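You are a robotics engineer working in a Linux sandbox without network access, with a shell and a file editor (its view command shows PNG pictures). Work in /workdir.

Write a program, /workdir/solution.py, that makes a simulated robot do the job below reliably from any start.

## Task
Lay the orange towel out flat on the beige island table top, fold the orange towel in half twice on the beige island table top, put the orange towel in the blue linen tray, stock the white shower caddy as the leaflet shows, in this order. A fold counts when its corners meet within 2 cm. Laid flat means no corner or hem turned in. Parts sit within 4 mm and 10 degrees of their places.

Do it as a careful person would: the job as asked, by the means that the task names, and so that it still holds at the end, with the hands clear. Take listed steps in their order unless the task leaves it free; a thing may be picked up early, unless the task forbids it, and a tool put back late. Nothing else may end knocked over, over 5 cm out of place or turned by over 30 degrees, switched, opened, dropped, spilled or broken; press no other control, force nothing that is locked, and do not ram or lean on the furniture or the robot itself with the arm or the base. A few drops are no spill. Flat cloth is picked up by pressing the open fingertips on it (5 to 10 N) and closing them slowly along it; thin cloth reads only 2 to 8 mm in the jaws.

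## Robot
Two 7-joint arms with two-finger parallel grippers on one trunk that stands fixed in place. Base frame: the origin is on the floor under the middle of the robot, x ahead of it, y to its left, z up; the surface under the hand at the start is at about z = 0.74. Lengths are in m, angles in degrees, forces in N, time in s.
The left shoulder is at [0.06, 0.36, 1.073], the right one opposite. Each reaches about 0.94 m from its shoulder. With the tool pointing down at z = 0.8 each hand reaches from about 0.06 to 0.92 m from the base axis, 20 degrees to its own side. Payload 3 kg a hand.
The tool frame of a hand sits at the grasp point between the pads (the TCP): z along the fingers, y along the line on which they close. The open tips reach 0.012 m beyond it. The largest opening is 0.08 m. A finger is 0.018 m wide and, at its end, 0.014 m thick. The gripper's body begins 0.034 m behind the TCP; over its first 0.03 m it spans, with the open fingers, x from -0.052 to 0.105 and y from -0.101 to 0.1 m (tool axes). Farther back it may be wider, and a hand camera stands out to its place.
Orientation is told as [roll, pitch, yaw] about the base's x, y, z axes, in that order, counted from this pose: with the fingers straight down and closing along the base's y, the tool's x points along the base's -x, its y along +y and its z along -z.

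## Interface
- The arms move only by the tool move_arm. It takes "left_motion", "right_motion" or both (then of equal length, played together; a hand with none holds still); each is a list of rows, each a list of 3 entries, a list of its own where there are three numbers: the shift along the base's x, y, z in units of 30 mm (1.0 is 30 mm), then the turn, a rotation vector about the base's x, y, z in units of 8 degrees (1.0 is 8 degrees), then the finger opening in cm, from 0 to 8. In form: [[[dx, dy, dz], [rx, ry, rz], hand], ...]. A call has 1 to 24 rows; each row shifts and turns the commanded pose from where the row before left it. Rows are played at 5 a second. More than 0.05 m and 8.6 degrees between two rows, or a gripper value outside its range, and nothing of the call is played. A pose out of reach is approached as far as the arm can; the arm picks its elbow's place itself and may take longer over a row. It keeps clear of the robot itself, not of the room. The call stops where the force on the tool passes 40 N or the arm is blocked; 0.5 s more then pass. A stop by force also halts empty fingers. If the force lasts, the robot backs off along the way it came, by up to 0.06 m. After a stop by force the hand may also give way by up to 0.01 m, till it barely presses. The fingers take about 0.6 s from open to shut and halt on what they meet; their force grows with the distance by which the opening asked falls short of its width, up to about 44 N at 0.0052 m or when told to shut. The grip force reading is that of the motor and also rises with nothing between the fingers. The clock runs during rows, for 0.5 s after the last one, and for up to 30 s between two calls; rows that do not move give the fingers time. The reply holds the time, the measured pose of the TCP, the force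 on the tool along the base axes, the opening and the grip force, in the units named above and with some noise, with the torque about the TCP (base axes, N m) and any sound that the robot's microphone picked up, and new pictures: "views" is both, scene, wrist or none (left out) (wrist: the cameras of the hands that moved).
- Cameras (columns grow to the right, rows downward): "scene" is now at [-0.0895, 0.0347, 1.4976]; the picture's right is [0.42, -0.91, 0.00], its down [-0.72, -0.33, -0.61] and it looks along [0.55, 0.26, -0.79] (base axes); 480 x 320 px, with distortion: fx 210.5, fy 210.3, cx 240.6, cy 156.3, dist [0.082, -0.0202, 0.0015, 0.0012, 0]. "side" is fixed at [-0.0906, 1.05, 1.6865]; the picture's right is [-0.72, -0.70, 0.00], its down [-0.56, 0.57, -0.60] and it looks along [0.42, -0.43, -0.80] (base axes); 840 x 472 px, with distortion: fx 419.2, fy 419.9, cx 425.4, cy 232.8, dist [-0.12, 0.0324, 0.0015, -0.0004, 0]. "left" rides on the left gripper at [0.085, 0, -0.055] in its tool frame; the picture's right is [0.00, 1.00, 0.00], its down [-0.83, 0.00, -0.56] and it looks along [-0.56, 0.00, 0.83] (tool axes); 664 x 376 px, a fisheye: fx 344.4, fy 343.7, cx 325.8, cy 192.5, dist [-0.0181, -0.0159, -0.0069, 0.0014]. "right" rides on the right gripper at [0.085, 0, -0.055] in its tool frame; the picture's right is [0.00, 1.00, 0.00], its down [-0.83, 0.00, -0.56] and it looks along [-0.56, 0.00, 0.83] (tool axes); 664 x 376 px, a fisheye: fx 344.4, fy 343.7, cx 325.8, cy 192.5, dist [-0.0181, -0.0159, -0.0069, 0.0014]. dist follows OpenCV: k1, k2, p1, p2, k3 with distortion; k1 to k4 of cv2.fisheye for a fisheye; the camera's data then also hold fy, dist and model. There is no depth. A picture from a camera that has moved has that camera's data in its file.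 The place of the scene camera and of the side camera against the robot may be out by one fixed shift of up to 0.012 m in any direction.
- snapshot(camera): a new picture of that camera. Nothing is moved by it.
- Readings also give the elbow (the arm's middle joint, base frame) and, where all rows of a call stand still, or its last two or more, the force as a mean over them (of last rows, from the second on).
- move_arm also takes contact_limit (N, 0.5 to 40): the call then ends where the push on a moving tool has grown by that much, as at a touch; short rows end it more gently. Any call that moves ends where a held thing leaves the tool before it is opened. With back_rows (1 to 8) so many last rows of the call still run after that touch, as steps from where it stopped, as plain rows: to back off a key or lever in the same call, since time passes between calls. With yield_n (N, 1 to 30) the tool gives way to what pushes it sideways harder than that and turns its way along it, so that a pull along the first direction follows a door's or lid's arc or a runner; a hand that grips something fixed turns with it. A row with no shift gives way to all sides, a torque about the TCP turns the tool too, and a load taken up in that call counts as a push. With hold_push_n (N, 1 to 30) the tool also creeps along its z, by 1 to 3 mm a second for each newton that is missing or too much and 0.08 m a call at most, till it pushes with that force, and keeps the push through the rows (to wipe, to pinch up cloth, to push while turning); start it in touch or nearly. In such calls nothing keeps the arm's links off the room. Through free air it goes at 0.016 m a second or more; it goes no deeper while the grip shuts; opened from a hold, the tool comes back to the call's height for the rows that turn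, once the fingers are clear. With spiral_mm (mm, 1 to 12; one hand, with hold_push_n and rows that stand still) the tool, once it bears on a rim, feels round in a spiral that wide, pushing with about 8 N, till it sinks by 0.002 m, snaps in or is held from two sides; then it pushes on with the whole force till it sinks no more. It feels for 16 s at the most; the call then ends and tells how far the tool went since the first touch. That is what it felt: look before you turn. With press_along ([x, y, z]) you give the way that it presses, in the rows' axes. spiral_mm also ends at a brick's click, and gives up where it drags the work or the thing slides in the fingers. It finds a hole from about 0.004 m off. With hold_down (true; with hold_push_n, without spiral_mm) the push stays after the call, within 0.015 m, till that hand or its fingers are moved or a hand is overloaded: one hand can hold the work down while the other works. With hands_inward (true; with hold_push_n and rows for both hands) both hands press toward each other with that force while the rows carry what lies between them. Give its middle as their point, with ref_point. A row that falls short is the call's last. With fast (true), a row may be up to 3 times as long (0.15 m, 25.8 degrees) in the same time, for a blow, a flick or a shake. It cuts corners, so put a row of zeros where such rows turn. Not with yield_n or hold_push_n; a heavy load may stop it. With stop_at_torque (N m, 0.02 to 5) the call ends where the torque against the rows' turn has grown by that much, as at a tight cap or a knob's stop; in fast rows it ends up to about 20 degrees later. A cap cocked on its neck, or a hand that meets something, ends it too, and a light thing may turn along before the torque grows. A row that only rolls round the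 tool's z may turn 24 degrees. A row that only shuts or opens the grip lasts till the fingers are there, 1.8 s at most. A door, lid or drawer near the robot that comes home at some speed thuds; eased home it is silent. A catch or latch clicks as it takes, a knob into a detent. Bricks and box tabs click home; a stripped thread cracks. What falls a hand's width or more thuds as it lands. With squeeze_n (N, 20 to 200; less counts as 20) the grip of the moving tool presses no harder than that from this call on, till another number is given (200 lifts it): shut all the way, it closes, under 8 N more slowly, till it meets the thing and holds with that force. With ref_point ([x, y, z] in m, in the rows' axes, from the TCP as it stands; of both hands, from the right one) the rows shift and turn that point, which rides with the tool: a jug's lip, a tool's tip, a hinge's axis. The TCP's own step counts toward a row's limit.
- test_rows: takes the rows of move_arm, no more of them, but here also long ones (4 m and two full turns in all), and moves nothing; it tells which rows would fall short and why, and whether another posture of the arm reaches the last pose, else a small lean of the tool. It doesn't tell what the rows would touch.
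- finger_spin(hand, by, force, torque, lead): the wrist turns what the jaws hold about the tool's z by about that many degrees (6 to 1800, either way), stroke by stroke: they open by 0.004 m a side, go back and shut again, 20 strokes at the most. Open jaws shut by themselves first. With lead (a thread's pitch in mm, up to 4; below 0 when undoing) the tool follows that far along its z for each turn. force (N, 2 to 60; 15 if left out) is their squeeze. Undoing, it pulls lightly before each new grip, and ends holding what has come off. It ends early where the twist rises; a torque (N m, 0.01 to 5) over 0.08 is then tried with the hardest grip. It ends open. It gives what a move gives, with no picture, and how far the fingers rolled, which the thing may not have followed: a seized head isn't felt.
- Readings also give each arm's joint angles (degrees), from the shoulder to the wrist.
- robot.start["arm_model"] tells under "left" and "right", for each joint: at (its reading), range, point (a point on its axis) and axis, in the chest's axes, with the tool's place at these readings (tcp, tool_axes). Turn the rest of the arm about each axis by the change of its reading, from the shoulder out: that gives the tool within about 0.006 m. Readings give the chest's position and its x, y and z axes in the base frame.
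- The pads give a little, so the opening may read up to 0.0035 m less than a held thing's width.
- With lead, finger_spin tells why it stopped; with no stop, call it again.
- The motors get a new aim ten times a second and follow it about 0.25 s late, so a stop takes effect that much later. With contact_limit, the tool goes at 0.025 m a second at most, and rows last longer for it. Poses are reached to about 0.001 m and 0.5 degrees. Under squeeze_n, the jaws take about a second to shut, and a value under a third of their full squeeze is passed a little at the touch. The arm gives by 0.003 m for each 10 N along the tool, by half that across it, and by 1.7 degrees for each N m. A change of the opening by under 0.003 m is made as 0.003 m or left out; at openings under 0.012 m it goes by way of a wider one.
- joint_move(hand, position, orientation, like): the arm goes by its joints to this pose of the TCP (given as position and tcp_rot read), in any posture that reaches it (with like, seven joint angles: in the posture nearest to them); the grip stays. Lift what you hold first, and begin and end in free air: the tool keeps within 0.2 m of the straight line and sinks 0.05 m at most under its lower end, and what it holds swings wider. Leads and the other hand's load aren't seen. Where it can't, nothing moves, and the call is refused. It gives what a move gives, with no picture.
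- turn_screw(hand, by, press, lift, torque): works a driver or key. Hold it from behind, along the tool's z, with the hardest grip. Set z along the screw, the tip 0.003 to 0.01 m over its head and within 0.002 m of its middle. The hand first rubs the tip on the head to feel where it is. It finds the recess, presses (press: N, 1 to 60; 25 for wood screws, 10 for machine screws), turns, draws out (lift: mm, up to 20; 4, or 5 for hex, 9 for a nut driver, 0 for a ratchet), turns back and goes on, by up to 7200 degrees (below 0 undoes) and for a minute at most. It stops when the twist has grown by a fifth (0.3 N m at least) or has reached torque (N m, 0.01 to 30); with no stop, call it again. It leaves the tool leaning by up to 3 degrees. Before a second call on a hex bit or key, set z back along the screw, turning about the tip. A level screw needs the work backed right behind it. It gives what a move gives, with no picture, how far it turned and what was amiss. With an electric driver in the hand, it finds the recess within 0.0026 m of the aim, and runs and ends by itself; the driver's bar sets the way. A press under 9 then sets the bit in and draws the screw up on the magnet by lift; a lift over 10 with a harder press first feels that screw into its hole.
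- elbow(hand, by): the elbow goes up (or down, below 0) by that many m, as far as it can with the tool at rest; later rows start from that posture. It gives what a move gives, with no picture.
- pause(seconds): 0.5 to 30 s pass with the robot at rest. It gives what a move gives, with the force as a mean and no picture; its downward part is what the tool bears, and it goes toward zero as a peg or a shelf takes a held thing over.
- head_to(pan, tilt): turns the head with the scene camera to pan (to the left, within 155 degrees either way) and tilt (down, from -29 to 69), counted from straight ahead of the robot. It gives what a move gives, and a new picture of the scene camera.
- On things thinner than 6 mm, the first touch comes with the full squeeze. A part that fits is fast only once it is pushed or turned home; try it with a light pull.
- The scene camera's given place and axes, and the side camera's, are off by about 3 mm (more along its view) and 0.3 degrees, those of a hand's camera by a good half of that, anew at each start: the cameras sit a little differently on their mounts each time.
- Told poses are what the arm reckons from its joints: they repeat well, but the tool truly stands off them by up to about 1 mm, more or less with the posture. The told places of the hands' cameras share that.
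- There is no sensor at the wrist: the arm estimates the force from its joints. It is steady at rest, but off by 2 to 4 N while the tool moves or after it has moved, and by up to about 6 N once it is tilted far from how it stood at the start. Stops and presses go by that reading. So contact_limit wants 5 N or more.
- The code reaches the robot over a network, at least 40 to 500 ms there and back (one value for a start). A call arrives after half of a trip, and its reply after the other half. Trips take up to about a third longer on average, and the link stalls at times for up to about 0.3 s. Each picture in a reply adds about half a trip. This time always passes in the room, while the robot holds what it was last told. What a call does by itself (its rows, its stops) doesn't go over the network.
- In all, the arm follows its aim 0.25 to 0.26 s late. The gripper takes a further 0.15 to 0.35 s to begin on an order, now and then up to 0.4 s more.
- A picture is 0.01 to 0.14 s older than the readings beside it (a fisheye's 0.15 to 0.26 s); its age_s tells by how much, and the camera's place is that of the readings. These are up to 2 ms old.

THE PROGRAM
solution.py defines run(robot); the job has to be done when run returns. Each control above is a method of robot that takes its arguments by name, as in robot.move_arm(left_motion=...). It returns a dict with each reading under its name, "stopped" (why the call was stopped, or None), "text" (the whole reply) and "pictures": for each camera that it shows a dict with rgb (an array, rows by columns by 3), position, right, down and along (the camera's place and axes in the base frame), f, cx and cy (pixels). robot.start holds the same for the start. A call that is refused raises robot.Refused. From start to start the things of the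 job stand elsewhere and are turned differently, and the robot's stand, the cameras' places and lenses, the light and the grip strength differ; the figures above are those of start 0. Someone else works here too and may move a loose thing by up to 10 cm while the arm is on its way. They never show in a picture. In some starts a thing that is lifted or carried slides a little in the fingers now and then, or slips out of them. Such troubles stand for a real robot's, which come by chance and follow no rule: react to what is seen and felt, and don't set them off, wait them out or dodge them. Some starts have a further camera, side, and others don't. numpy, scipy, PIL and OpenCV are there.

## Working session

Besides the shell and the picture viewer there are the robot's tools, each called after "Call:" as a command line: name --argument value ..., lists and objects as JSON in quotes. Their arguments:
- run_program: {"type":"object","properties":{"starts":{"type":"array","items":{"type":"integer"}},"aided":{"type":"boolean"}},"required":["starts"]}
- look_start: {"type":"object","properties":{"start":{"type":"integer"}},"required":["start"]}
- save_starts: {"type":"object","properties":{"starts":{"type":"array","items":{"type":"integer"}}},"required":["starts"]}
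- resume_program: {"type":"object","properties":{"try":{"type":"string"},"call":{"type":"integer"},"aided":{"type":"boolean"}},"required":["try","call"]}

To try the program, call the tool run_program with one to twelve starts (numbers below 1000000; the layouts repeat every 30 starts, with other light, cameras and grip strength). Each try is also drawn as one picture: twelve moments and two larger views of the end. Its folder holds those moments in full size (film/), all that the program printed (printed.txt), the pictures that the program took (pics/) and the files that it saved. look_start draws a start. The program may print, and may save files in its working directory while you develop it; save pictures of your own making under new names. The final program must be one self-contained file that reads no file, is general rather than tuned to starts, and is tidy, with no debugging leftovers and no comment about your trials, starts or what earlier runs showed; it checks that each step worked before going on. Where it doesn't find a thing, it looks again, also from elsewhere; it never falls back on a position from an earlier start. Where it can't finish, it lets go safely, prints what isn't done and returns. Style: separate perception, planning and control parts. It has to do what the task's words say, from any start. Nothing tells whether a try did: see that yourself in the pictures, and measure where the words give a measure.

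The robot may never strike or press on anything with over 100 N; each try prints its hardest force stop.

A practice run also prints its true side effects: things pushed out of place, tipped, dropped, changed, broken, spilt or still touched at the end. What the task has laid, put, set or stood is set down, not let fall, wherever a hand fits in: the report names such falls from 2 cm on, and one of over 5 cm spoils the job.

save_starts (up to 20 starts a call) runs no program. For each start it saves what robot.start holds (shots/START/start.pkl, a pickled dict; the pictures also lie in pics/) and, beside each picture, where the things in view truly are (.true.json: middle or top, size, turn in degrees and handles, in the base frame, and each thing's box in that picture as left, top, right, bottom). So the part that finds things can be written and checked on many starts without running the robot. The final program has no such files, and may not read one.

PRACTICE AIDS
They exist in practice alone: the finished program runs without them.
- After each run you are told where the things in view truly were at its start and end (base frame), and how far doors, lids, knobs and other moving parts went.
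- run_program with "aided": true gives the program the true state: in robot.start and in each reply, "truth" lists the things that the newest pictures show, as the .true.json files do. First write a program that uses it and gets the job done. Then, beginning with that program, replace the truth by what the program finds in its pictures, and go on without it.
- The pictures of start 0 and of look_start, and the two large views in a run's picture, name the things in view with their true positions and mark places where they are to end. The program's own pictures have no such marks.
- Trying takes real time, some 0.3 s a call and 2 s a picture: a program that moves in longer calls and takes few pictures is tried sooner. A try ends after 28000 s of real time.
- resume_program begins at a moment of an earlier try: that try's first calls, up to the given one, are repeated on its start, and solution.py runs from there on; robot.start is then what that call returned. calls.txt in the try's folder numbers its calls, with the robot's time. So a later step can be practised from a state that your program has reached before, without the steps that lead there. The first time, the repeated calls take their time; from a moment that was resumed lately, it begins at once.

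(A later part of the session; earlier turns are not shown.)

```bash
cd /workdir && cat src/a_head.py src/c_plan.py
```

```text
"""Lay a towel flat, fold it twice, put it in the linen tray, then stock the shower caddy.

The file has four parts: what the things are like, perception (hand cameras only), planning (pure
geometry) and control (the arms, the skills and the job).  Lengths are in m, angles in degrees, and
places are in the robot's base frame.  A pose is a pair (position, rotation matrix).
"""
import functools
import itertools
from collections import namedtuple

import cv2
import numpy as np
from scipy import ndimage, optimize
from scipy.spatial.transform import Rotation

# ======================================================================================================
# The things of the job and basic geometry
# ======================================================================================================

LEFT, RIGHT = "left", "right"
X, Y, Z = np.eye(3)
TABLE_Z = 0.74
BOARD_SIZE = np.array([0.30, 0.26, 0.01])
BOARD_Z = TABLE_Z + BOARD_SIZE[2]
TOWEL_LENGTH, TOWEL_WIDTH = 0.47, 0.30
TRAY_SIZE = np.array([0.33, 0.22])
TRAY_RIM_Z = TABLE_Z + 0.035
CADDY_SIZE = np.array([0.098, 0.194, 0.034])
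CADDY_TOP_Z = BOARD_Z + CADDY_SIZE[2]
POCKET_DEPTH = 0.028
POCKET_PLAY = 0.001


class Trouble(Exception):
    """A step did not work out; the message says what was seen or felt."""


def unit(vector):
    return np.asarray(vector, float) / (norm(vector)[..., None] + 1e-12)


def norm(vector):
    return np.sqrt(np.einsum("...i,...i", vector, vector))


def turn(vector):
    """Rotation matrix of a rotation vector in degrees."""
    return Rotation.from_rotvec(np.radians(vector)).as_matrix()


def turn_between(start, end):
    """Rotation vector, in degrees, that carries one rotation matrix into another."""
    return np.degrees(Rotation.from_matrix(end @ start.T).as_rotvec())


def heading(vector):
    return float(np.degrees(np.arctan2(vector[1], vector[0])))


def toward(angle):
    """Level unit vector with that heading."""
    return np.array([np.cos(np.radians(angle)), np.sin(np.radians(angle)), 0.0])


def wrap(angle, period=360.0):
    return (angle + period / 2) % period - period / 2


def at_height(point, z):
    return np.array([point[0], point[1], z], float)


def tool(yaw=0.0, pitch=0.0, roll=0.0):
    """Rotation of the tool frame, from the angles in which the robot tells it."""
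    return Rotation.from_euler("xyz", [roll, pitch, yaw], degrees=True).as_matrix() @ np.diag([-1.0, 1.0, -1.0])


def compose(outer, inner):
    """The pose, told in the frame of the outer one, in the frame that the outer one is told in."""
    return outer[0] + outer[1] @ inner[0], outer[1] @ inner[1]


def inverse(pose):
    return -pose[1].T @ pose[0], pose[1].T


def carried(points, pose):
    return points @ pose[1].T + pose[0]


def raised(pose, height):
    return pose[0] + Z * height, pose[1]


def lattice(*axes):
    return np.stack(np.meshgrid(*axes, indexing="ij"), -1)


class Solid:
    """A box, or a cylinder about its own z, given by its half sizes."""

    def __init__(self, centre, half, rotation=np.eye(3), round_=False):
        self.centre, self.half = np.asarray(centre, float), np.asarray(half, float)
        self.rotation, self.round = rotation, round_

    def placed(self, pose):
        return Solid(pose[0] + pose[1] @ self.centre, self.half, pose[1] @ self.rotation, self.round)

    def distance(self, points):
        """Signed distance of the points from the surface."""
        x, y, z = np.abs(np.tensordot(self.rotation.T, points - self.centre, (1, -1)))
        x, y = (np.hypot(x, y) - self.half[0], -np.inf) if self.round else (x - self.half[0], y - self.half[1])
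        z = z - self.half[2]
        outside = np.sqrt(np.maximum(x, 0) ** 2 + np.maximum(y, 0) ** 2 + np.maximum(z, 0) ** 2)
        return outside + np.minimum(np.maximum(np.maximum(x, y), z), 0)


def clearance(points, solids):
    """Distance of each point from the nearest of the solids."""
    nearest = np.full(points.shape[:-1], np.inf)
    for solid in solids:
        nearest = np.minimum(nearest, solid.distance(points))
    return nearest


def in_sight(points, eye, solids):
    """Which points have none of the solids between them and the eye."""
    seen, ways, lengths = np.ones(len(points), bool), unit(eye - points), norm(eye - points)
    for solid in solids:
        reach, ahead = norm(solid.half), ((solid.centre - points) * ways).sum(1)
        near = seen & (ahead > -reach) & (norm(points + ways * ahead[:, None] - solid.centre) < reach)
        if near.any():
            steps = np.arange(max(0.002, ahead[near].min() - reach), min(ahead[near].max() + reach, lengths.min()), 0.004)
            seen[near] = (solid.distance(points[near, None] + ways[near, None] * steps[:, None]) > 0).all(1)
    return seen


def rings(profile, count=24):
    """Points of a body of revolution, from (z, radius) pairs."""
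    return np.array([toward(a) * r + Z * z for z, r in profile for a in np.arange(count) * 360 / count])


class Item:
    """A thing for the caddy.  Its frame sits in its middle, z up as it stands, x along its long side."""

    round = False
    trim = ()

    def __init__(self, name, colour, size, pocket):
        self.name, self.colour, self.size, self.pocket = name, colour, np.array(size), np.array(pocket)
        self.height = size[2]

    def solids(self, pose):
        return [part.placed(pose) for part in self.parts]

    def reach_down(self, rotation):
        """How far the lowest point lies under the middle."""
        return -(self.skin @ rotation[2]).min()


class Bottle(Item):
    """A coloured cylinder with a shoulder, a white label round it and a white cap."""

    round = True
    rests = (np.eye(3), turn(90 * Y))
    symmetries = [turn(angle * Z) for angle in range(0, 360, 15)]

    def __init__(self, name, colour, width, height, cap, label, pocket):
        super().__init__(name, colour, (width, width, height), pocket)
        radius, foot, top = width / 2, -height / 2, height / 2
        neck = top - cap[1]
        self.top_width = cap[0]
        self.trim = [Solid(Z * (top - cap[1] / 2), (cap[0] / 2, cap[0] / 2, cap[1] / 2), round_=True)]
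        self.parts = self.trim + [Solid(Z * (foot + neck) / 2, (radius, radius, (neck - foot) / 2), round_=True)]
        self.hull = rings([(foot, radius - 0.002), (foot + 0.003, radius - 0.0002), (neck - 0.009, radius - 0.0002),
                           (neck, cap[0] / 2 + 0.001)])
        self.skin = np.vstack([self.hull, rings([(0, radius), (top, cap[0] / 2)])])
        low, high = foot + np.array(label)
        levels = (foot + 0.007, (foot + low) / 2, low - 0.004, low + 0.004, (low + high) / 2, high - 0.004, high + 0.004)
        self.spots = rings([(z, radius) for z in levels], 16)
        self.spot_normals = unit(self.spots * (1, 1, 0))
        self.spot_tinted = (self.spots[:, 2] < low) | (self.spots[:, 2] > high)


class Block(Item):
    """A coloured block with rounded edges that stands on a narrow side, perhaps with bristles on top."""

    rests = (np.eye(3), turn(90 * X), turn(90 * Y))

    def __init__(self, name, colour, size, rounding, bristles, pocket):
        super().__init__(name, colour, size, pocket)
        self.bristles, self.top_width = bristles, size[1]
        body = Solid(-Z * bristles / 2, (self.size - Z * bristles) / 2)
        if bristles:
            self.trim = [Solid(Z * (size[2] - bristles) / 2, (size[0] / 2 - 0.002, size[1] / 2 - 0.002, bristles / 2))]
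        self.parts = [*self.trim, body]
        self.symmetries = [turn(180 * axis) for axis in (0 * Z, Z, X, Y)[:2 if bristles else 4]]
        signs = lattice(*[(-1, 1)] * 3).reshape(-1, 3)
        bulges = unit(lattice(*[(0, 1)] * 3).reshape(-1, 3)[1:]) * rounding
        self.hull = (body.centre + signs[:, None] * (body.half - rounding + bulges)).reshape(-1, 3)
        self.skin = lattice(np.linspace(-1, 1, 5), (-1, 1), (-1, 0, 1)).reshape(-1, 3) * self.size / 2
        cells = lattice(*[(-1, -0.6, 0, 0.6, 1)] * 3).reshape(-1, 3)
        cells = cells[(np.abs(cells) == 1).sum(1) == 1]
        self.spots, self.spot_normals = body.centre + cells * body.half, np.trunc(cells)
        self.spot_tinted = np.ones(len(cells), bool)


# The leaflet's order.  Pockets are told from the caddy's middle: x to its back, y to its left.
ITEMS = (
    Bottle("green shampoo bottle", "green", 0.035, 0.095, (0.0245, 0.017), (0.037, 0.064), (0.023, 0.062)),
    Bottle("blue shower gel bottle", "blue", 0.035, 0.095, (0.0245, 0.017), (0.037, 0.064), (0.023, 0.0)),
    Bottle("orange lotion bottle", "orange", 0.035, 0.095, (0.0245, 0.017), (0.037, 0.064), (0.023, -0.062)),
    Bottle("purple deodorant bottle", "purple", 0.030, 0.075, (0.021, 0.017), (0.016, 0.044), (-0.027, 0.0)),
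    Block("pink soap bar", "pink", (0.056, 0.022, 0.046), 0.005, 0.0, (-0.027, 0.058)),
    Block("yellow nail brush", "yellow", (0.062, 0.020, 0.046), 0.004, 0.012, (-0.027, -0.058)),
)

CAMERA_PLACE = np.array([0.085, 0, -0.055])
CAMERA_AXES = np.array([[0, 1, 0], [-0.827, 0, -0.562], [-0.562, 0, 0.827]])


def frustum(*ends):
    """The corners, in the tool frame, of a part between two rectangles, each given as (z, x range, y range)."""
    return np.array([lattice(xs, ys, [z])[:, :, 0] for z, xs, ys in ends])


# A finger's pad, slope and root, with y counted outward from the pad's face.
FINGER = (frustum((0.012, (-0.009, 0.009), (0, 0.014)), (-0.007, (-0.009, 0.009), (0, 0.016))),
          frustum((-0.005, (-0.0105, 0.0105), (0.008, 0.016)), (-0.022, (-0.0105, 0.0105), (0.010, 0.027))),
          frustum((-0.022, (-0.0105, 0.0105), (0.008, 0.027)), (-0.034, (-0.0105, 0.0105), (0.008, 0.027))))
# The gripper's nose, body and plug, the camera and its bracket; then the flange and the room for the wrist.
HAND = (frustum((-0.034, (-0.02, 0.02), (-0.1, 0.1)), (-0.05, (-0.032, 0.032), (-0.102, 0.102))),
        frustum((-0.05, (-0.032, 0.032), (-0.102, 0.102)), (-0.1, (-0.032, 0.032), (-0.102, 0.102))),
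        frustum((-0.043, (-0.052, -0.03), (-0.02, 0.02)), (-0.1, (-0.052, -0.03), (-0.02, 0.02))),
        frustum((-0.04, (0.07, 0.105), (-0.025, 0.025)), (-0.09, (0.07, 0.115), (-0.025, 0.025))),
        frustum((-0.07, (0.03, 0.07), (-0.02, 0.02)), (-0.1, (0.03, 0.07), (-0.02, 0.02))))
WRIST = rings([(z, 0.056) for z in np.arange(-0.1, -0.17, -0.012)] + [(-0.17, 0.1), (-0.207, 0.138), (-0.24, 0.138)], 30)


def caddy_solid(caddy):
    """The caddy as a box; its pose is that of the middle of its top face."""
    return Solid(-Z * CADDY_SIZE[2] / 2, CADDY_SIZE / 2).placed(caddy)


def seat(item, caddy):
    """Pose of an item that sits home in its pocket."""
    local = at_height(item.pocket, item.height / 2 - POCKET_DEPTH)
    return caddy[0] + caddy[1] @ local, caddy[1] @ turn(90 * Z)


# ======================================================================================================
# Planning
# ======================================================================================================

SHOULDERS = {LEFT: np.array([0.06, 0.36, 1.073]), RIGHT: np.array([0.06, -0.36, 1.073])}
INWARD = {LEFT: -1, RIGHT: 1}
OTHER = {LEFT: RIGHT, RIGHT: LEFT}
SHORTEST_SPAN, LONGEST_SPAN = 0.245, 0.70
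MOST_TWIST = 152.0
SIGHT_ANGLE = 23.0


# ---- What the arms can reach -------------------------------------------------------------------------

def span(hand, pose):
    """The distance from the shoulder to the wrist that a pose asks for."""
    along = pose[1][:, 2]
    back = SHOULDERS[hand] - (pose[0] - 0.207 * along)
    return np.hypot(back @ along, norm(np.cross(back, along)) - 0.088)


def wrist_bend(hand, pose):
    """The angle of the sixth joint that a pose asks for while the elbow stands upright."""
    along = pose[1][:, 2]
    back = pose[0] - 0.207 * along - SHOULDERS[hand]
    outward = unit(back * (1, 1, 0))
    slope = np.arctan2(along[2], along @ outward)
    ahead, up = back @ outward + 0.088 * np.sin(slope), back[2] - 0.088 * np.cos(slope)
    length = np.hypot(ahead, up)
    forearm = np.arctan2(up, ahead) - np.arccos(np.clip((0.393 ** 2 - 0.327 ** 2 + length ** 2) / (0.786 * length), -1, 1))
    return np.degrees(forearm - slope) - 12


def middle_yaw(hand, place):
    """The yaw at which the last joint stands in the middle of its range."""
    return heading(place - SHOULDERS[hand]) + 45 * INWARD[hand]


def lean_and_yaw(hand, pose):
    """A pose's rotation as a lean (a rotation vector) after a yaw that the wrist reaches without a full turn."""
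    along = pose[1][:, 2]
    lean = unit(np.cross(-Z, along)) * np.degrees(np.arccos(np.clip(-along[2], -1, 1)))
    middle = middle_yaw(hand, pose[0])
    return lean, middle + wrap(heading(-(turn(-lean) @ pose[1])[:, 0]) - middle)


def strain(hand, pose):
    """By how many m the pose stretches or cramps the arm too much; 0 if it is in easy reach."""
    length = span(hand, pose)
    return max(0.0, length - LONGEST_SPAN, SHORTEST_SPAN - length)


def twist(hand, pose):
    return abs(lean_and_yaw(hand, pose)[1] - middle_yaw(hand, pose[0]))


def eased(hand, place, yaw):
    """The pose at a place that leans least, away from the shoulder or toward it, and is in easy reach."""
    middle = middle_yaw(hand, place)
    upright = tool(middle + np.clip(wrap(yaw - middle), -MOST_TWIST, MOST_TWIST))
    axis = unit(np.cross(-Z, place - SHOULDERS[hand]))
    poses = ((place, turn(axis * lean) @ upright) for lean in sorted(range(-50, 61, 2), key=abs))
    return min(poses, key=lambda pose: strain(hand, pose))


def pressing(hand, place, yaw, freedom=45):
    """A pose in reach with both fingertips level, as near as can be to upright at that yaw."""
    def cost(option):
        pose = place, tool(yaw + option[0], option[1])
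        return abs(option[0]) / 30 + abs(option[1]) / 15 + 300 * strain(hand, pose) + max(0, twist(hand, pose) - MOST_TWIST)

    change, pitch = min(itertools.product(range(-freedom, freedom + 1, 15), range(-25, 41, 5)), key=cost)
    return place, tool(yaw + change, pitch)


def apart(middle, gap, splay=0.0):
    """Poses of both hands at the ends of a line along y, facing each other and turned by splay to the robot."""
    return {hand: eased(hand, middle - Y * side * gap / 2, side * (90 + angle))
            for (hand, side), angle in zip(INWARD.items(), np.broadcast_to(splay, 2))}


def along_crease(middle, gap, pitch=0.0, yaw=0.0):
    """Poses of both hands on a crease, their fingers pitched toward the robot as far as both arms allow."""
    line = toward(yaw + 90)

    def poses(option):
        return {hand: (middle - line * side * gap / 2, turn(line * option[0]) @ tool(yaw + 90 * side, -lean))
                for (hand, side), lean in zip(INWARD.items(), option[1:])}

    def cost(option):
        return abs(option[0] - pitch) + 0.7 * sum(option[1:]) + 3000 * sum(strain(*each) for each in poses(option).items())

    return poses(min(itertools.product(np.arange(-20, 56, 5), (3, 9, 15), (3, 9, 15)), key=cost))


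def viewpoint(hand, target, yaw, distance, slant=0.0):
    """A pose whose camera has the target in the clear part of its picture, seen as steeply as reach allows."""
    def pose(angle):
        rotation = tool(yaw, SIGHT_ANGLE - angle)
        return target - rotation @ (turn(-SIGHT_ANGLE * Y) @ Z * distance + CAMERA_PLACE), rotation

    return min(map(pose, np.arange(slant, slant + 45, 3)), key=lambda either: strain(hand, either))


def rows_between(hand, start, end, count):
    """So many poses from after start up to end; the wrist goes the way round that it can."""
    (lean0, yaw0), (lean1, yaw1) = lean_and_yaw(hand, start), lean_and_yaw(hand, end)
    return [(start[0] + (end[0] - start[0]) * share, turn(lean0 + (lean1 - lean0) * share) @ tool(yaw0 + (yaw1 - yaw0) * share))
            for share in np.arange(1, count + 1) / count]


def rows_needed(hand, start, end, step, angle_step):
    """How many rows it takes to keep each within the step and the angle step."""
    poses = [start, *rows_between(hand, start, end, 6)]
    angle = 6 * max(norm(turn_between(a[1], b[1])) for a, b in zip(poses, poses[1:]))
    return max(1, int(np.ceil(max(norm(end[0] - start[0]) / step, angle / angle_step))))


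class Table:
    """Where the work goes on: the front edge, the tray, and the free lane for the towel to the tray's left."""

    def __init__(self, edge, tray):
        self.edge, self.tray = edge, tray
        self.lane = tray.corners[:, 1].max() + TOWEL_WIDTH / 2 + 0.028

    def spot(self, ahead, aside, z):
        """The point so far beyond the front edge and to the left of the lane's middle."""
        return np.array([self.edge + ahead, self.lane + aside, z])

    def is_free(self, place):
        """Whether the fingers can press down there: on the table beside the tray, or well inside the tray."""
        in_tray = Solid(self.tray.middle, (*TRAY_SIZE / 2, 1), self.tray.rotation).distance(place) < -0.06
        return in_tray or place[0] > self.edge - 0.008 and place[1] > self.lane - 0.165

    def rest(self, hand):
        """A pose that keeps the hand out of the lane and out of the other camera's way."""
        return eased(hand, self.spot(0.14, -0.33 * INWARD[hand], 1.02), 45 * INWARD[hand])


# ---- The towel ---------------------------------------------------------------------------------------

def corner_grasp(hand, corner, change=0.0):
    """The pose that pinches up a ridge along a corner's bisector, or turned from it by so much."""
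    place = at_height(corner.tip + toward(corner.inward) * 0.034, TABLE_Z + 0.015)
    return pressing(hand, place, corner.inward + change, 0 if change else 45)


def first_hold(outline, table):
    """The hand and the place by which to pick the towel up: the cleanest corner in reach, or else its middle."""
    for corner in (*outline.corners(), Corner(outline.points[::50].mean(0), 0.0, np.inf)):
        for hand in sorted(INWARD, key=lambda either: INWARD[either] * (corner.tip[1] - table.lane + 0.08)):
            if table.is_free(corner.tip) and not strain(hand, corner_grasp(hand, corner)):
                return hand, corner
    raise Trouble("no part of the towel is in reach")


def flat_sheet(outline):
    """The outline's rectangle if it has the towel's full size, with straight sides and no corner turned in."""
    try:
        sheet = Rectangle(outline)
    except Trouble:
        return None
    full = np.abs(sheet.size - (TOWEL_LENGTH, TOWEL_WIDTH - 0.005)).max() < 0.012
    return sheet if full and sheet.bulge < 0.012 and sheet.corner_gaps.max() < 0.009 else None


def folded_sheet(outline, size, slack):
    """The outline's rectangle; it has the given size only if the layers lie true on each other."""
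    sheet = Rectangle(outline)
    if (sheet.size - size).max() > slack or (size - sheet.size).max() > 0.025 or sheet.bulge > 0.012 + slack:
        raise Trouble(f"the layers do not meet: the towel measures {np.round(sheet.extent, 3)} m")
    return sheet


def short_hem(outline, inward, table):
    """Two clean corners, by hand, that end a short hem from which the cloth lies toward that heading."""
    corners = [corner for corner in outline.corners() if corner.flaw < 35 and table.is_free(corner.tip)]
    for left, right in itertools.permutations(corners, 2):
        hem = {LEFT: left, RIGHT: right}
        line = left.tip - right.tip
        if 0.23 < norm(line) < 0.315 and abs(heading(line) - 90) < 30 and all(
                abs(wrap(corner.inward - heading(toward(inward) + Y * INWARD[hand]))) < 35
                and not strain(hand, corner_grasp(hand, corner))
                for hand, corner in hem.items()):
            return hem
    return None
```

```bash
cd /workdir && cat src/d_arms.py src/z_dev.py src/g_run.py dev/full.py dev/x4.py mk.sh; cat dev/folds.py dev/zm.py dev/ms.py
```

```text
# ======================================================================================================
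# Control
# ======================================================================================================

OPEN, SHUT = 0.08, 0.0
EASY_POSTURES = {LEFT: [0, 0, 0, 110, 0, 70, 0], RIGHT: [45, 10, 0, 110, 0, 60, 0]}


class Arms:
    """The robot's two arms, driven by poses."""

    def __init__(self, robot):
        self.robot, self.reading = robot, robot.start
        self.grips = {hand: OPEN if self.opening(hand) > 0.02 else SHUT for hand in INWARD}
        self.mounts = {hand: np.zeros(6) for hand in INWARD}
        self.tones = dict.fromkeys(INWARD)

    def pose(self, hand):
        roll, pitch, yaw = self.reading[hand + "_tcp_rot"]
        return np.array(self.reading[hand + "_position"], float), tool(yaw, pitch, roll)

    def place(self, hand):
        return self.pose(hand)[0]

    def opening(self, hand):
        return self.reading[hand + "_opening"]

    def holds(self, hand):
        return self.grips[hand] == SHUT and self.opening(hand) > 0.002

    def is_wound(self, hand):
        """Whether the elbow has drifted far to a side, or the wrist has flipped."""
        angles = self.reading[hand + "_joint angles"]
        return abs(angles[2]) > 45 or abs(angles[4]) > 135

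    def _call(self, control, **arguments):
        try:
            return getattr(self.robot, control)(**arguments)
        except self.robot.Refused as refusal:
            raise Trouble(f"{control} was refused: {refusal}") from refusal

    def _rows(self, hand, poses, grips):
        return [[((b[0] - a[0]) / 0.03).tolist(), (turn_between(a[1], b[1]) / 8).tolist(), float(grip) * 100]
                for a, b, grip in zip([self.pose(hand), *poses], poses, grips)]

    def _play(self, rows, **options):
        """Play the rows of one or both hands; returns why they were stopped, or None."""
        for first in range(0, len(next(iter(rows.values()))), 24):
            self.reading = self._call("move_arm", **options,
                                      **{hand + "_motion": own[first:first + 24] for hand, own in rows.items()})
            if self.reading["stopped"]:
                break
        return self.reading["stopped"]

    def move(self, *goals, step=0.045, grip=None, within=0.025, **options):
        """Go through the goals, each a dict of hands and poses.  Returns whether a contact limit ended it."""
        hands = list(goals[0])
        paths = {hand: [self.pose(hand)] for hand in hands}
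        for goal in goals:
            count = max(rows_needed(hand, paths[hand][-1], goal[hand], step, 8.2) for hand in hands)
            for hand in hands:
                paths[hand] += rows_between(hand, paths[hand][-1], goal[hand], count)
        if grip is not None:
            self.grips.update(dict.fromkeys(hands, grip))
        holding = [hand for hand in hands if self.holds(hand) and grip is None]
        stop = self._play({hand: self._rows(hand, path[1:], itertools.repeat(self.grips[hand]))
                           for hand, path in paths.items()}, **options)
        for hand in holding:
            if not self.holds(hand):
                raise Trouble(f"the {hand} hand lost what it held")
        if stop and "contact_limit" in options and "as was asked" in stop:
            return True
        if stop:
            raise Trouble(stop)
        for hand in hands:
            if norm(self.place(hand) - goals[-1][hand][0]) > within:
                raise Trouble(f"the {hand} hand fell short of its goal")
        return False

    def follow(self, hand, *poses, **options):
        return self.move(*({hand: pose} for pose in poses), **options)

    def fingers(self, hands, grips, **options):
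        """Stand still for one row for each of the openings."""
        self.grips.update(dict.fromkeys(hands, grips[-1]))
        return self._play({hand: self._rows(hand, [self.pose(hand)] * len(grips), grips) for hand in hands}, **options)

    def open_aside(self, hand, opening, shift, **options):
        """Open the fingers bit by bit while the hand shifts, so that one of them stays where it is."""
        (place, rotation), shares = self.pose(hand), np.arange(1, 13) / 12
        self.grips[hand] = opening
        grips = self.opening(hand) + shares * (opening - self.opening(hand))
        self._play({hand: self._rows(hand, [(place + shift * share, rotation) for share in shares], grips)}, **options)

    def wait(self, hand, rows):
        self.fingers([hand], [self.grips[hand]] * rows)

    def travel(self, goal, height=0.92, **options):
        """Go to the goal by way of a height at which the hands clear everything on the table."""
        def lifted(poses):
            return {hand: raised(pose, max(0.0, height - pose[0][2])) for hand, pose in poses.items()}

        start = {hand: self.pose(hand) for hand in goal}
        stops = [lifted(poses) for poses in (start, goal) if any(pose[0][2] < height - 0.005 for pose in poses.values())]
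        self.move(*stops, goal, **options)

    def unwind(self, hand, pose, height=0.95):
        """Go to a pose in free air, bringing the elbow and the wrist back to an easy posture."""
        self.travel({hand: raised(self.pose(hand), max(0.0, height - self.place(hand)[2]))}, within=0.1)
        angles = Rotation.from_matrix(pose[1] @ tool()).as_euler("xyz", degrees=True)
        try:
            self.reading = self._call("joint_move", hand=hand, position=pose[0].tolist(), orientation=angles.tolist(),
                                      like=EASY_POSTURES[hand])
        except Trouble:
            self.follow(hand, pose, within=0.1)

    def withdraw(self, poses):
        """Open the hands and take them clear of everything, as far as they will go."""
        for hand, pose in poses.items():
            try:
                self.fingers([hand], [OPEN] * 2)
                self.travel({hand: pose}, within=0.1)
            except Trouble as trouble:
                print(f"The {hand} hand did not get to its rest: {trouble}")

    def reaches(self, hand, poses):
        """Whether the arm would get through these poses from where it stands."""
        path = [self.pose(hand)]
        for pose in poses:
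            path += rows_between(hand, path[-1], pose, rows_needed(hand, path[-1], pose, 1.0, 75.0))
        rows = self._rows(hand, path[1:25], itertools.repeat(self.grips[hand]))
        return "every row is in reach" in self._call("test_rows", **{hand + "_motion": rows})["text"]

    def look(self, hand):
        picture = self._call("snapshot", camera=hand)["pictures"][hand]
        view = View(picture, self.opening(hand), self.mounts[hand], self.tones[hand])
        self.tones[hand] = view.tone
        return view

    def look_from(self, hand, pose, **options):
        self.travel({hand: pose}, within=0.1, **options)
        self.wait(hand, 1)
        return self.look(hand)


def survey_table(arms, near=()):
    """Find the tray and the table's front edge."""
    for ahead, aside in (*near, (0.52, -0.1), (0.5, 0.2), (0.55, -0.45), (0.7, -0.2)):
        target = np.array([ahead, aside, TRAY_RIM_Z])
        try:
            for _ in range(3):
                outline = Outline(arms.look_from(RIGHT, viewpoint(RIGHT, target, 90, 0.42), grip=OPEN), "blue", TRAY_RIM_Z)
                if norm(outline.middle - target) < 0.05 and not outline.hidden.any():
                    tray = Rectangle(outline)
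                    if np.abs(tray.size - TRAY_SIZE).max() < 0.02:
                        return Table(front_edge(outline.view, tray), tray)
                target = outline.middle
        except Trouble as trouble:
            print(f"Looking again for the tray: {trouble}")
    raise Trouble("the linen tray was not found")



# ---------------- dev ----------------
import os, pickle, time, traceback, functools
np.set_printoptions(precision=3, suppress=True, linewidth=200)
_log = open('log.txt', 'w'); _T0 = time.time()
START = int(os.getcwd().split('start')[-1]) if 'start' in os.getcwd() else 0
def print(*a): _log.write(' '.join(str(x) for x in a) + '\n'); _log.flush()
class Spy:
    def __init__(s, r): s.r = r; s.start = r.start; s.Refused = r.Refused; s.n = 0; s.truth = {}; s.last = r.start; s.tag = ''
    def __getattr__(s, name):
        def call(**kw):
            out = getattr(s.r, name)(**kw); s.n += 1
            if 'time' in out and 'left_position' in out: s.last = out
            if name in ('move_arm', 'joint_move'):
                hs = [h for h in ('left', 'right') if h + '_motion' in kw or kw.get('hand') == h]
                print(f'  {s.n} t={out["time"]:.0f}', name[0], {k: v for k, v in kw.items() if 'motion' not in k and name == 'move_arm'} or '',
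                      *[f'{h[0]}: {out[h+"_position"]} {out[h+"_tcp_rot"]} F{out[h+"_ft_force"]} o={out[h+"_opening"]} j={[round(j) for j in out[h+"_joint angles"]]}' for h in hs], (out['stopped'] or '')[:90])
                extra = [l for l in out['text'].split('\n') if not l.startswith(('time', 'left_', 'right_', 'chest', 'head', 'stopped', 'truth', 'stops so')) and l.strip() and 'joints allow' not in l]
                if extra and not out['stopped']: print('    TEXT', ' | '.join(extra)[:300])
            if name == 'test_rows': print(f'  {s.n} test', out['text'][:200])
            if out.get('pictures'):
                cam = next(iter(out['pictures'])); tr = {t['name']: t for t in out.get('truth') or [] if 'centre' in t}; s.truth.update(tr)
                pickle.dump(dict(pictures=dict(out['pictures']), truth=out.get('truth'), opening=s.last.get(cam + '_opening'), reading={k: v for k, v in s.last.items() if k.startswith(('left', 'right'))}, mount=np.array(ARMS[0].mounts[cam]) if ARMS and cam in ('left', 'right') else None), open(f'snap_{s.n:03d}_{cam}_{s.tag}.pkl', 'wb'))
                t = tr.get('orange towel')
                print(f'  {s.n} snap {cam} {s.tag}', *( [t['own_corners'], t['lies_open'], t['top_z']] if t and s.tag[:2] != 'c_' else []))
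            return out
        return call
ARMS = []; SPY = []
def brief(v):
    if isinstance(v, Corner): return f"C({v.tip[:2]} {v.inward:.0f} {v.flaw:.0f})"
    if isinstance(v, Rectangle): return f'Rect(mid={v.middle[:2]} yaw={v.yaw:.1f} size={v.size*1000} ext={v.extent*1000} gaps={v.corner_gaps*1000} bulge={v.bulge*1000:.1f} whole={v.whole})'
    if isinstance(v, Outline): return f'Outline(mid={v.middle[:2]} area={v.area/0.141:.3f} hidden={v.hidden.sum()})'
    if isinstance(v, Item): return v.colour
    if isinstance(v, Table): return f'Table(edge={v.edge:.4f} lane={v.lane:.4f} {brief(v.tray)})'
    if isinstance(v, tuple) and len(v) == 2 and getattr(v[1], 'shape', 0) == (3, 3):
        return f'P({np.round(v[0],4).tolist()} z={np.round(v[1][:,2],2).tolist()} x={heading(v[1][:,0]):.1f})'
    if isinstance(v, dict): return '{' + ', '.join(f'{brief(k)}: {brief(x)}' for k, x in v.items()) + '}'
    if isinstance(v, (list, tuple)): return '[' + ', '.join(brief(x) for x in v[:8]) + ']'
    if isinstance(v, float): return f'{v:.4f}'
    return str(v) if isinstance(v, (np.ndarray, str, int, type(None))) else type(v).__name__
def trace(cls, prefix=''):
    for name, f in list(vars(cls).items()):
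        if callable(f) and not name.startswith('_') and not isinstance(f, staticmethod):
            def w(self, *a, _f=f, _n=name, **k):
                old = SPY[0].tag; SPY[0].tag = prefix + _n
                print(f'> {_n}', *map(brief, a), *[f'{x}={brief(y)}' for x, y in k.items()], f'real={time.time()-_T0:.0f}')
                try: r = _f(self, *a, **k)
                except Trouble as e: print(f'! {_n}: {e}'); raise
                finally: SPY[0].tag = old
                if r is not None: print(f'< {_n}', brief(r))
                return r
            setattr(cls, name, w)
_init = Arms.__init__
def _i(self, robot): _init(self, robot); ARMS.append(self)
Arms.__init__ = _i
trace(TowelWork)
if 'CaddyWork' in globals(): trace(CaddyWork, 'c_')
def rect(o):
    try: r = Rectangle(o); print('RECT', brief(r)); return r
    except Trouble as e: print('RECT none')
_real_run = globals().get('run')
def run(robot):
    spy = Spy(robot); SPY.append(spy)
    try: (globals().get('trial') or _real_run)(spy)
    except Exception: print(traceback.format_exc())
    print('END', spy.last['time'], f'real={time.time()-_T0:.0f}')
def tru(item, pose):
    t = SPY[0].truth.get(item.name)
    return f' vs true {((pose[0]-t["centre"])*1e3).round(1)} t{t["tilt"]} y{t["yaw"]}' if t and pose is not None else ''
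def spyfn(name, say):
    f = globals()[name]
    def w(*a, **k):
        t0 = time.process_time(); r = f(*a, **k); print(f'= {name}', say(r, *a, **k), f'cpu={time.process_time()-t0:.1f}'); return r
    globals()[name] = w
spyfn('refine_item', lambda r, it, *a: f'{it.colour} {brief(r)}{tru(it, r)}')
spyfn('held_pose', lambda r, it, p, g, *a: f'{it.colour} {"SAME" if r is p else "SLIP"} {brief(r)}{tru(it, r)}' + (f' shift {(g[1].T@(r[0]-p[0])*1e3).round(1)} turn {(g[1].T@turn_between(p[1], r[1])).round(1)}' if r else ''))
spyfn('pose_in_pocket', lambda r, it, c, *a: f'{it.colour} ' + (f'h={(r[0]-seat(it, c)[0])[2]*1e3:.1f} z={r[1][:,2].round(2)}' if r else 'None') + tru(it, seat(it, c)))
spyfn('fit_caddy', lambda r, c, *a, **k: (f'{brief(r[0])} moved {((r[0][0]-c[0])*1e3).round(1)} true {SPY[0].truth.get("white shower caddy", {}).get("centre")}' if r else 'None'))
spyfn('find_items', lambda r, *a: ''.join(f'\n=    {i.colour} {brief(p)}{tru(i, p)}' for i, p in r.items()))
_brief = brief
def brief(v):
    if isinstance(v, Transfer): return f'T({v.item.colour} c={v.cost:.1f} {brief(v.grasp)} pick={ang(v.pick)} drop={ang(v.drop)})'
    if isinstance(v, Grasp): return f'G({(v.pose[0]*1e3).round(1)} w={v.width*1e3:.0f})'
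    if isinstance(v, list) and v and isinstance(v[0], (Transfer, Grasp, Solid, View)): return f'[{len(v)}]'
    if isinstance(v, np.ndarray) and v.size > 9: return 'pts'
    return _brief(v)
def ang(p): return f'{p[0].round(4).tolist()}{np.round(Rotation.from_matrix(p[1]@tool()).as_euler("xyz", degrees=True)).astype(int).tolist()}'
# ======================================================================================================
# The job
# ======================================================================================================

def run(robot):
    """Do the job; print whatever part of it is left undone."""
    arms = Arms(robot)
    try:
        table = survey_table(arms)
    except Trouble as trouble:
        print(f"Nothing is done: {trouble}")
        return
    towel, caddy = TowelWork(arms, table), CaddyWork(arms, table)
    for step in (caddy.clear_lane, towel.do, caddy.do):
        try:
            step()
        except Trouble as trouble:
            print(f"Not done: {trouble}")
    arms.withdraw({hand: table.rest(hand) for hand in INWARD})
_look = TowelWork.look
def look(self, *a, **k):
    o = _look(self, *a, **k); rect(o); print('CORNERS', [(c.tip[:2].round(3).tolist(), round(c.inward), round(c.flaw)) for c in o.corners()]); return o
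TowelWork.look = look

LIMIT=[1e9]
_mv = Arms.move
def mv(self, *a, **k):
    if SPY[0].last['time'] > LIMIT[0]: raise RuntimeError('enough')
    return _mv(self, *a, **k)
Arms.move = mv
def guard(cls, name, secs):
    f = getattr(cls, name)
    def w(self): LIMIT[0] = SPY[0].last['time'] + secs; return f(self)
    setattr(cls, name, w)
guard(CaddyWork, 'clear_lane', 220); guard(TowelWork, 'do', 470); guard(CaddyWork, 'do', 430)
_look = TowelWork.look
def look(self, *a, **k):
    o = _look(self, *a, **k); rect(o); print('CORNERS', [(c.tip[:2].round(3).tolist(), round(c.inward), round(c.flaw)) for c in o.corners()]); return o
TowelWork.look = look
_td = TowelWork.take_diagonal
def td(self, *a, **k):
    if SPY[0].last['time'] > 200: raise RuntimeError('enough')
    return _td(self, *a, **k)
TowelWork.take_diagonal = td
def trial(robot):
    arms = Arms(robot); table = survey_table(arms); print(brief(table))
    TowelWork(arms, table).do()
#!/bin/bash
# mk.sh [trial file]  -> solution.py with dev tail ; mk.sh final -> clean
cd /workdir
cat src/[a-y]_*.py > solution.py
if [ "$1" != final ]; then cat src/z_dev.py >> solution.py; [ -n "$1" ] && cat dev/$1.py >> solution.py; fi
python -m py_compile solution.py && wc -l solution.py
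import sys,glob,re,pickle,numpy as np
np.set_printoptions(precision=0,suppress=True,linewidth=200)
for d in sorted(glob.glob(f'/workdir/runs/{sys.argv[1]}_*'),key=lambda d:int(d.split('start')[1])):
    L=open(d+'/log.txt').read().split('\n'); cur=None; tr=None
    for l in L:
        m=re.match(r'> (fold|turn_quarter|put_in_tray)',l)
        if m: cur=m.group(1)[:4]+('2' if 'layers=2' in l else '')
        m=re.search(r'snap \w+ \w+ (\[\[.*\]\]) ([\d.]+) ([\d.]+)',l)
        if m: tr=np.array(eval(m.group(1)))*1000; top=m.group(3)
        if re.match(r'[<!] measure',l) and cur:
            D=np.linalg.norm(tr[:,None]-tr,axis=2); H=np.linalg.norm((tr[:,None]-tr)[...,:2],axis=2)
            iu=np.triu_indices(4,1); k=2 if cur in('fold','turn') else 6
            print(d.split('start')[1],cur,'3d',np.sort(D[iu])[:k],'2d',np.sort(H[iu])[:k],top,re.sub(r'mid=\[.*?\] |whole.*|\.\d+','',l)[10:130])
import sys,re; sys.path.insert(0,'/workdir/dev')
from lib2 import *
# zm.py RUN starts 'idx list of look snaps (python slice)' ncols [half size m] : top views centred on the towel, with true corners
def topview(f,half=0.17,W=330,z=0.755):
    v,T=L(f); t=T.get('orange towel'); c=np.array(t['centre']); g=np.linspace(half,-half,W); P=lattice(c[0]+g,c[1]+g,[z])[:,:,0]
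    uv=v.project(P).astype(np.float32); im=cv2.remap(v.rgb,uv[...,0],uv[...,1],cv2.INTER_CUBIC)
    for k,p in enumerate(t['own_corners']):
        q=v.on_level(v.project(np.array(p)),z); u=((c[1]+half-q[1])/(2*half)*W,(c[0]+half-q[0])/(2*half)*W); cv2.circle(im,tuple(map(int,u)),3,[(255,0,0),(0,200,0),(0,0,255),(0,0,0)][k],-1)
    cv2.putText(im,f.split('start')[1].replace('/snap_',' ')[:-4],(4,14),0,0.45,(0,0,255),1); return im
if __name__=='__main__':
  ims=[]
  for s in sys.argv[2].split(','):
    d=glob.glob(f'/workdir/runs/{sys.argv[1]}_start{s}')[0]; log=open(d+'/log.txt').read().split('\n'); fs=[]; last=None
    for l in log:
        m=re.match(r'\s+(\d+) snap \w+ look',l)
        if m: last=glob.glob(d+f'/snap_{int(m[1]):03d}_*')[0]
        if re.match(r'[<!] measure',l): fs.append(last)
    ims+=[topview(f,float(sys.argv[5]) if len(sys.argv)>5 else 0.17) for f in eval(f'fs[{sys.argv[3]}]')]
  save('a',tile(ims,int(sys.argv[4])))
import sys,re; sys.path.insert(0,'/workdir/dev')
from sheet import *
# ms.py RUN starts(or all) tagglob[,..] ncols W [top]
pre=sys.argv[1]; which=sys.argv[2]; tags=sys.argv[3].split(','); n=int(sys.argv[4]); W=int(sys.argv[5]); TOP=len(sys.argv)>6
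ims=[]
for d in sorted(glob.glob(f'/workdir/runs/{pre}*'),key=lambda d:int(d.split('start')[1])):
    s=d.split('start')[1]
    if which!='all' and s not in which.split(','): continue
    m=re.search(r'edge=([-\d.]+) lane=([-\d.]+)',open(d+'/log.txt').read()); o=[float(m.group(1))-0.282,float(m.group(2))-0.30] if m else [0,0]
    for tag in tags:
        t,_,sl=tag.partition('@'); fs=sorted(glob.glob(d+f'/snap*{t}.pkl'))
        if sl: fs=eval(f'fs[{sl}]')
        for f in fs:
            if TOP: im=top(f,0.24+o[0],0.82+o[0],-0.12*(sys.argv[6]=='w')+0.06*(sys.argv[6]!='w')+o[1],0.54+o[1],0.48/W)
            else:
                im=marked(f)[::-1,::-1]; im=cv2.resize(im,(W,int(W*im.shape[0]/im.shape[1])),interpolation=cv2.INTER_AREA)
            im=np.ascontiguousarray(im); cv2.putText(im,s+' '+f.split('snap_')[-1][:-4],(4,16),0,0.5,(255,0,0),2); ims.append(im)
save('a',tile(ims,n))
```

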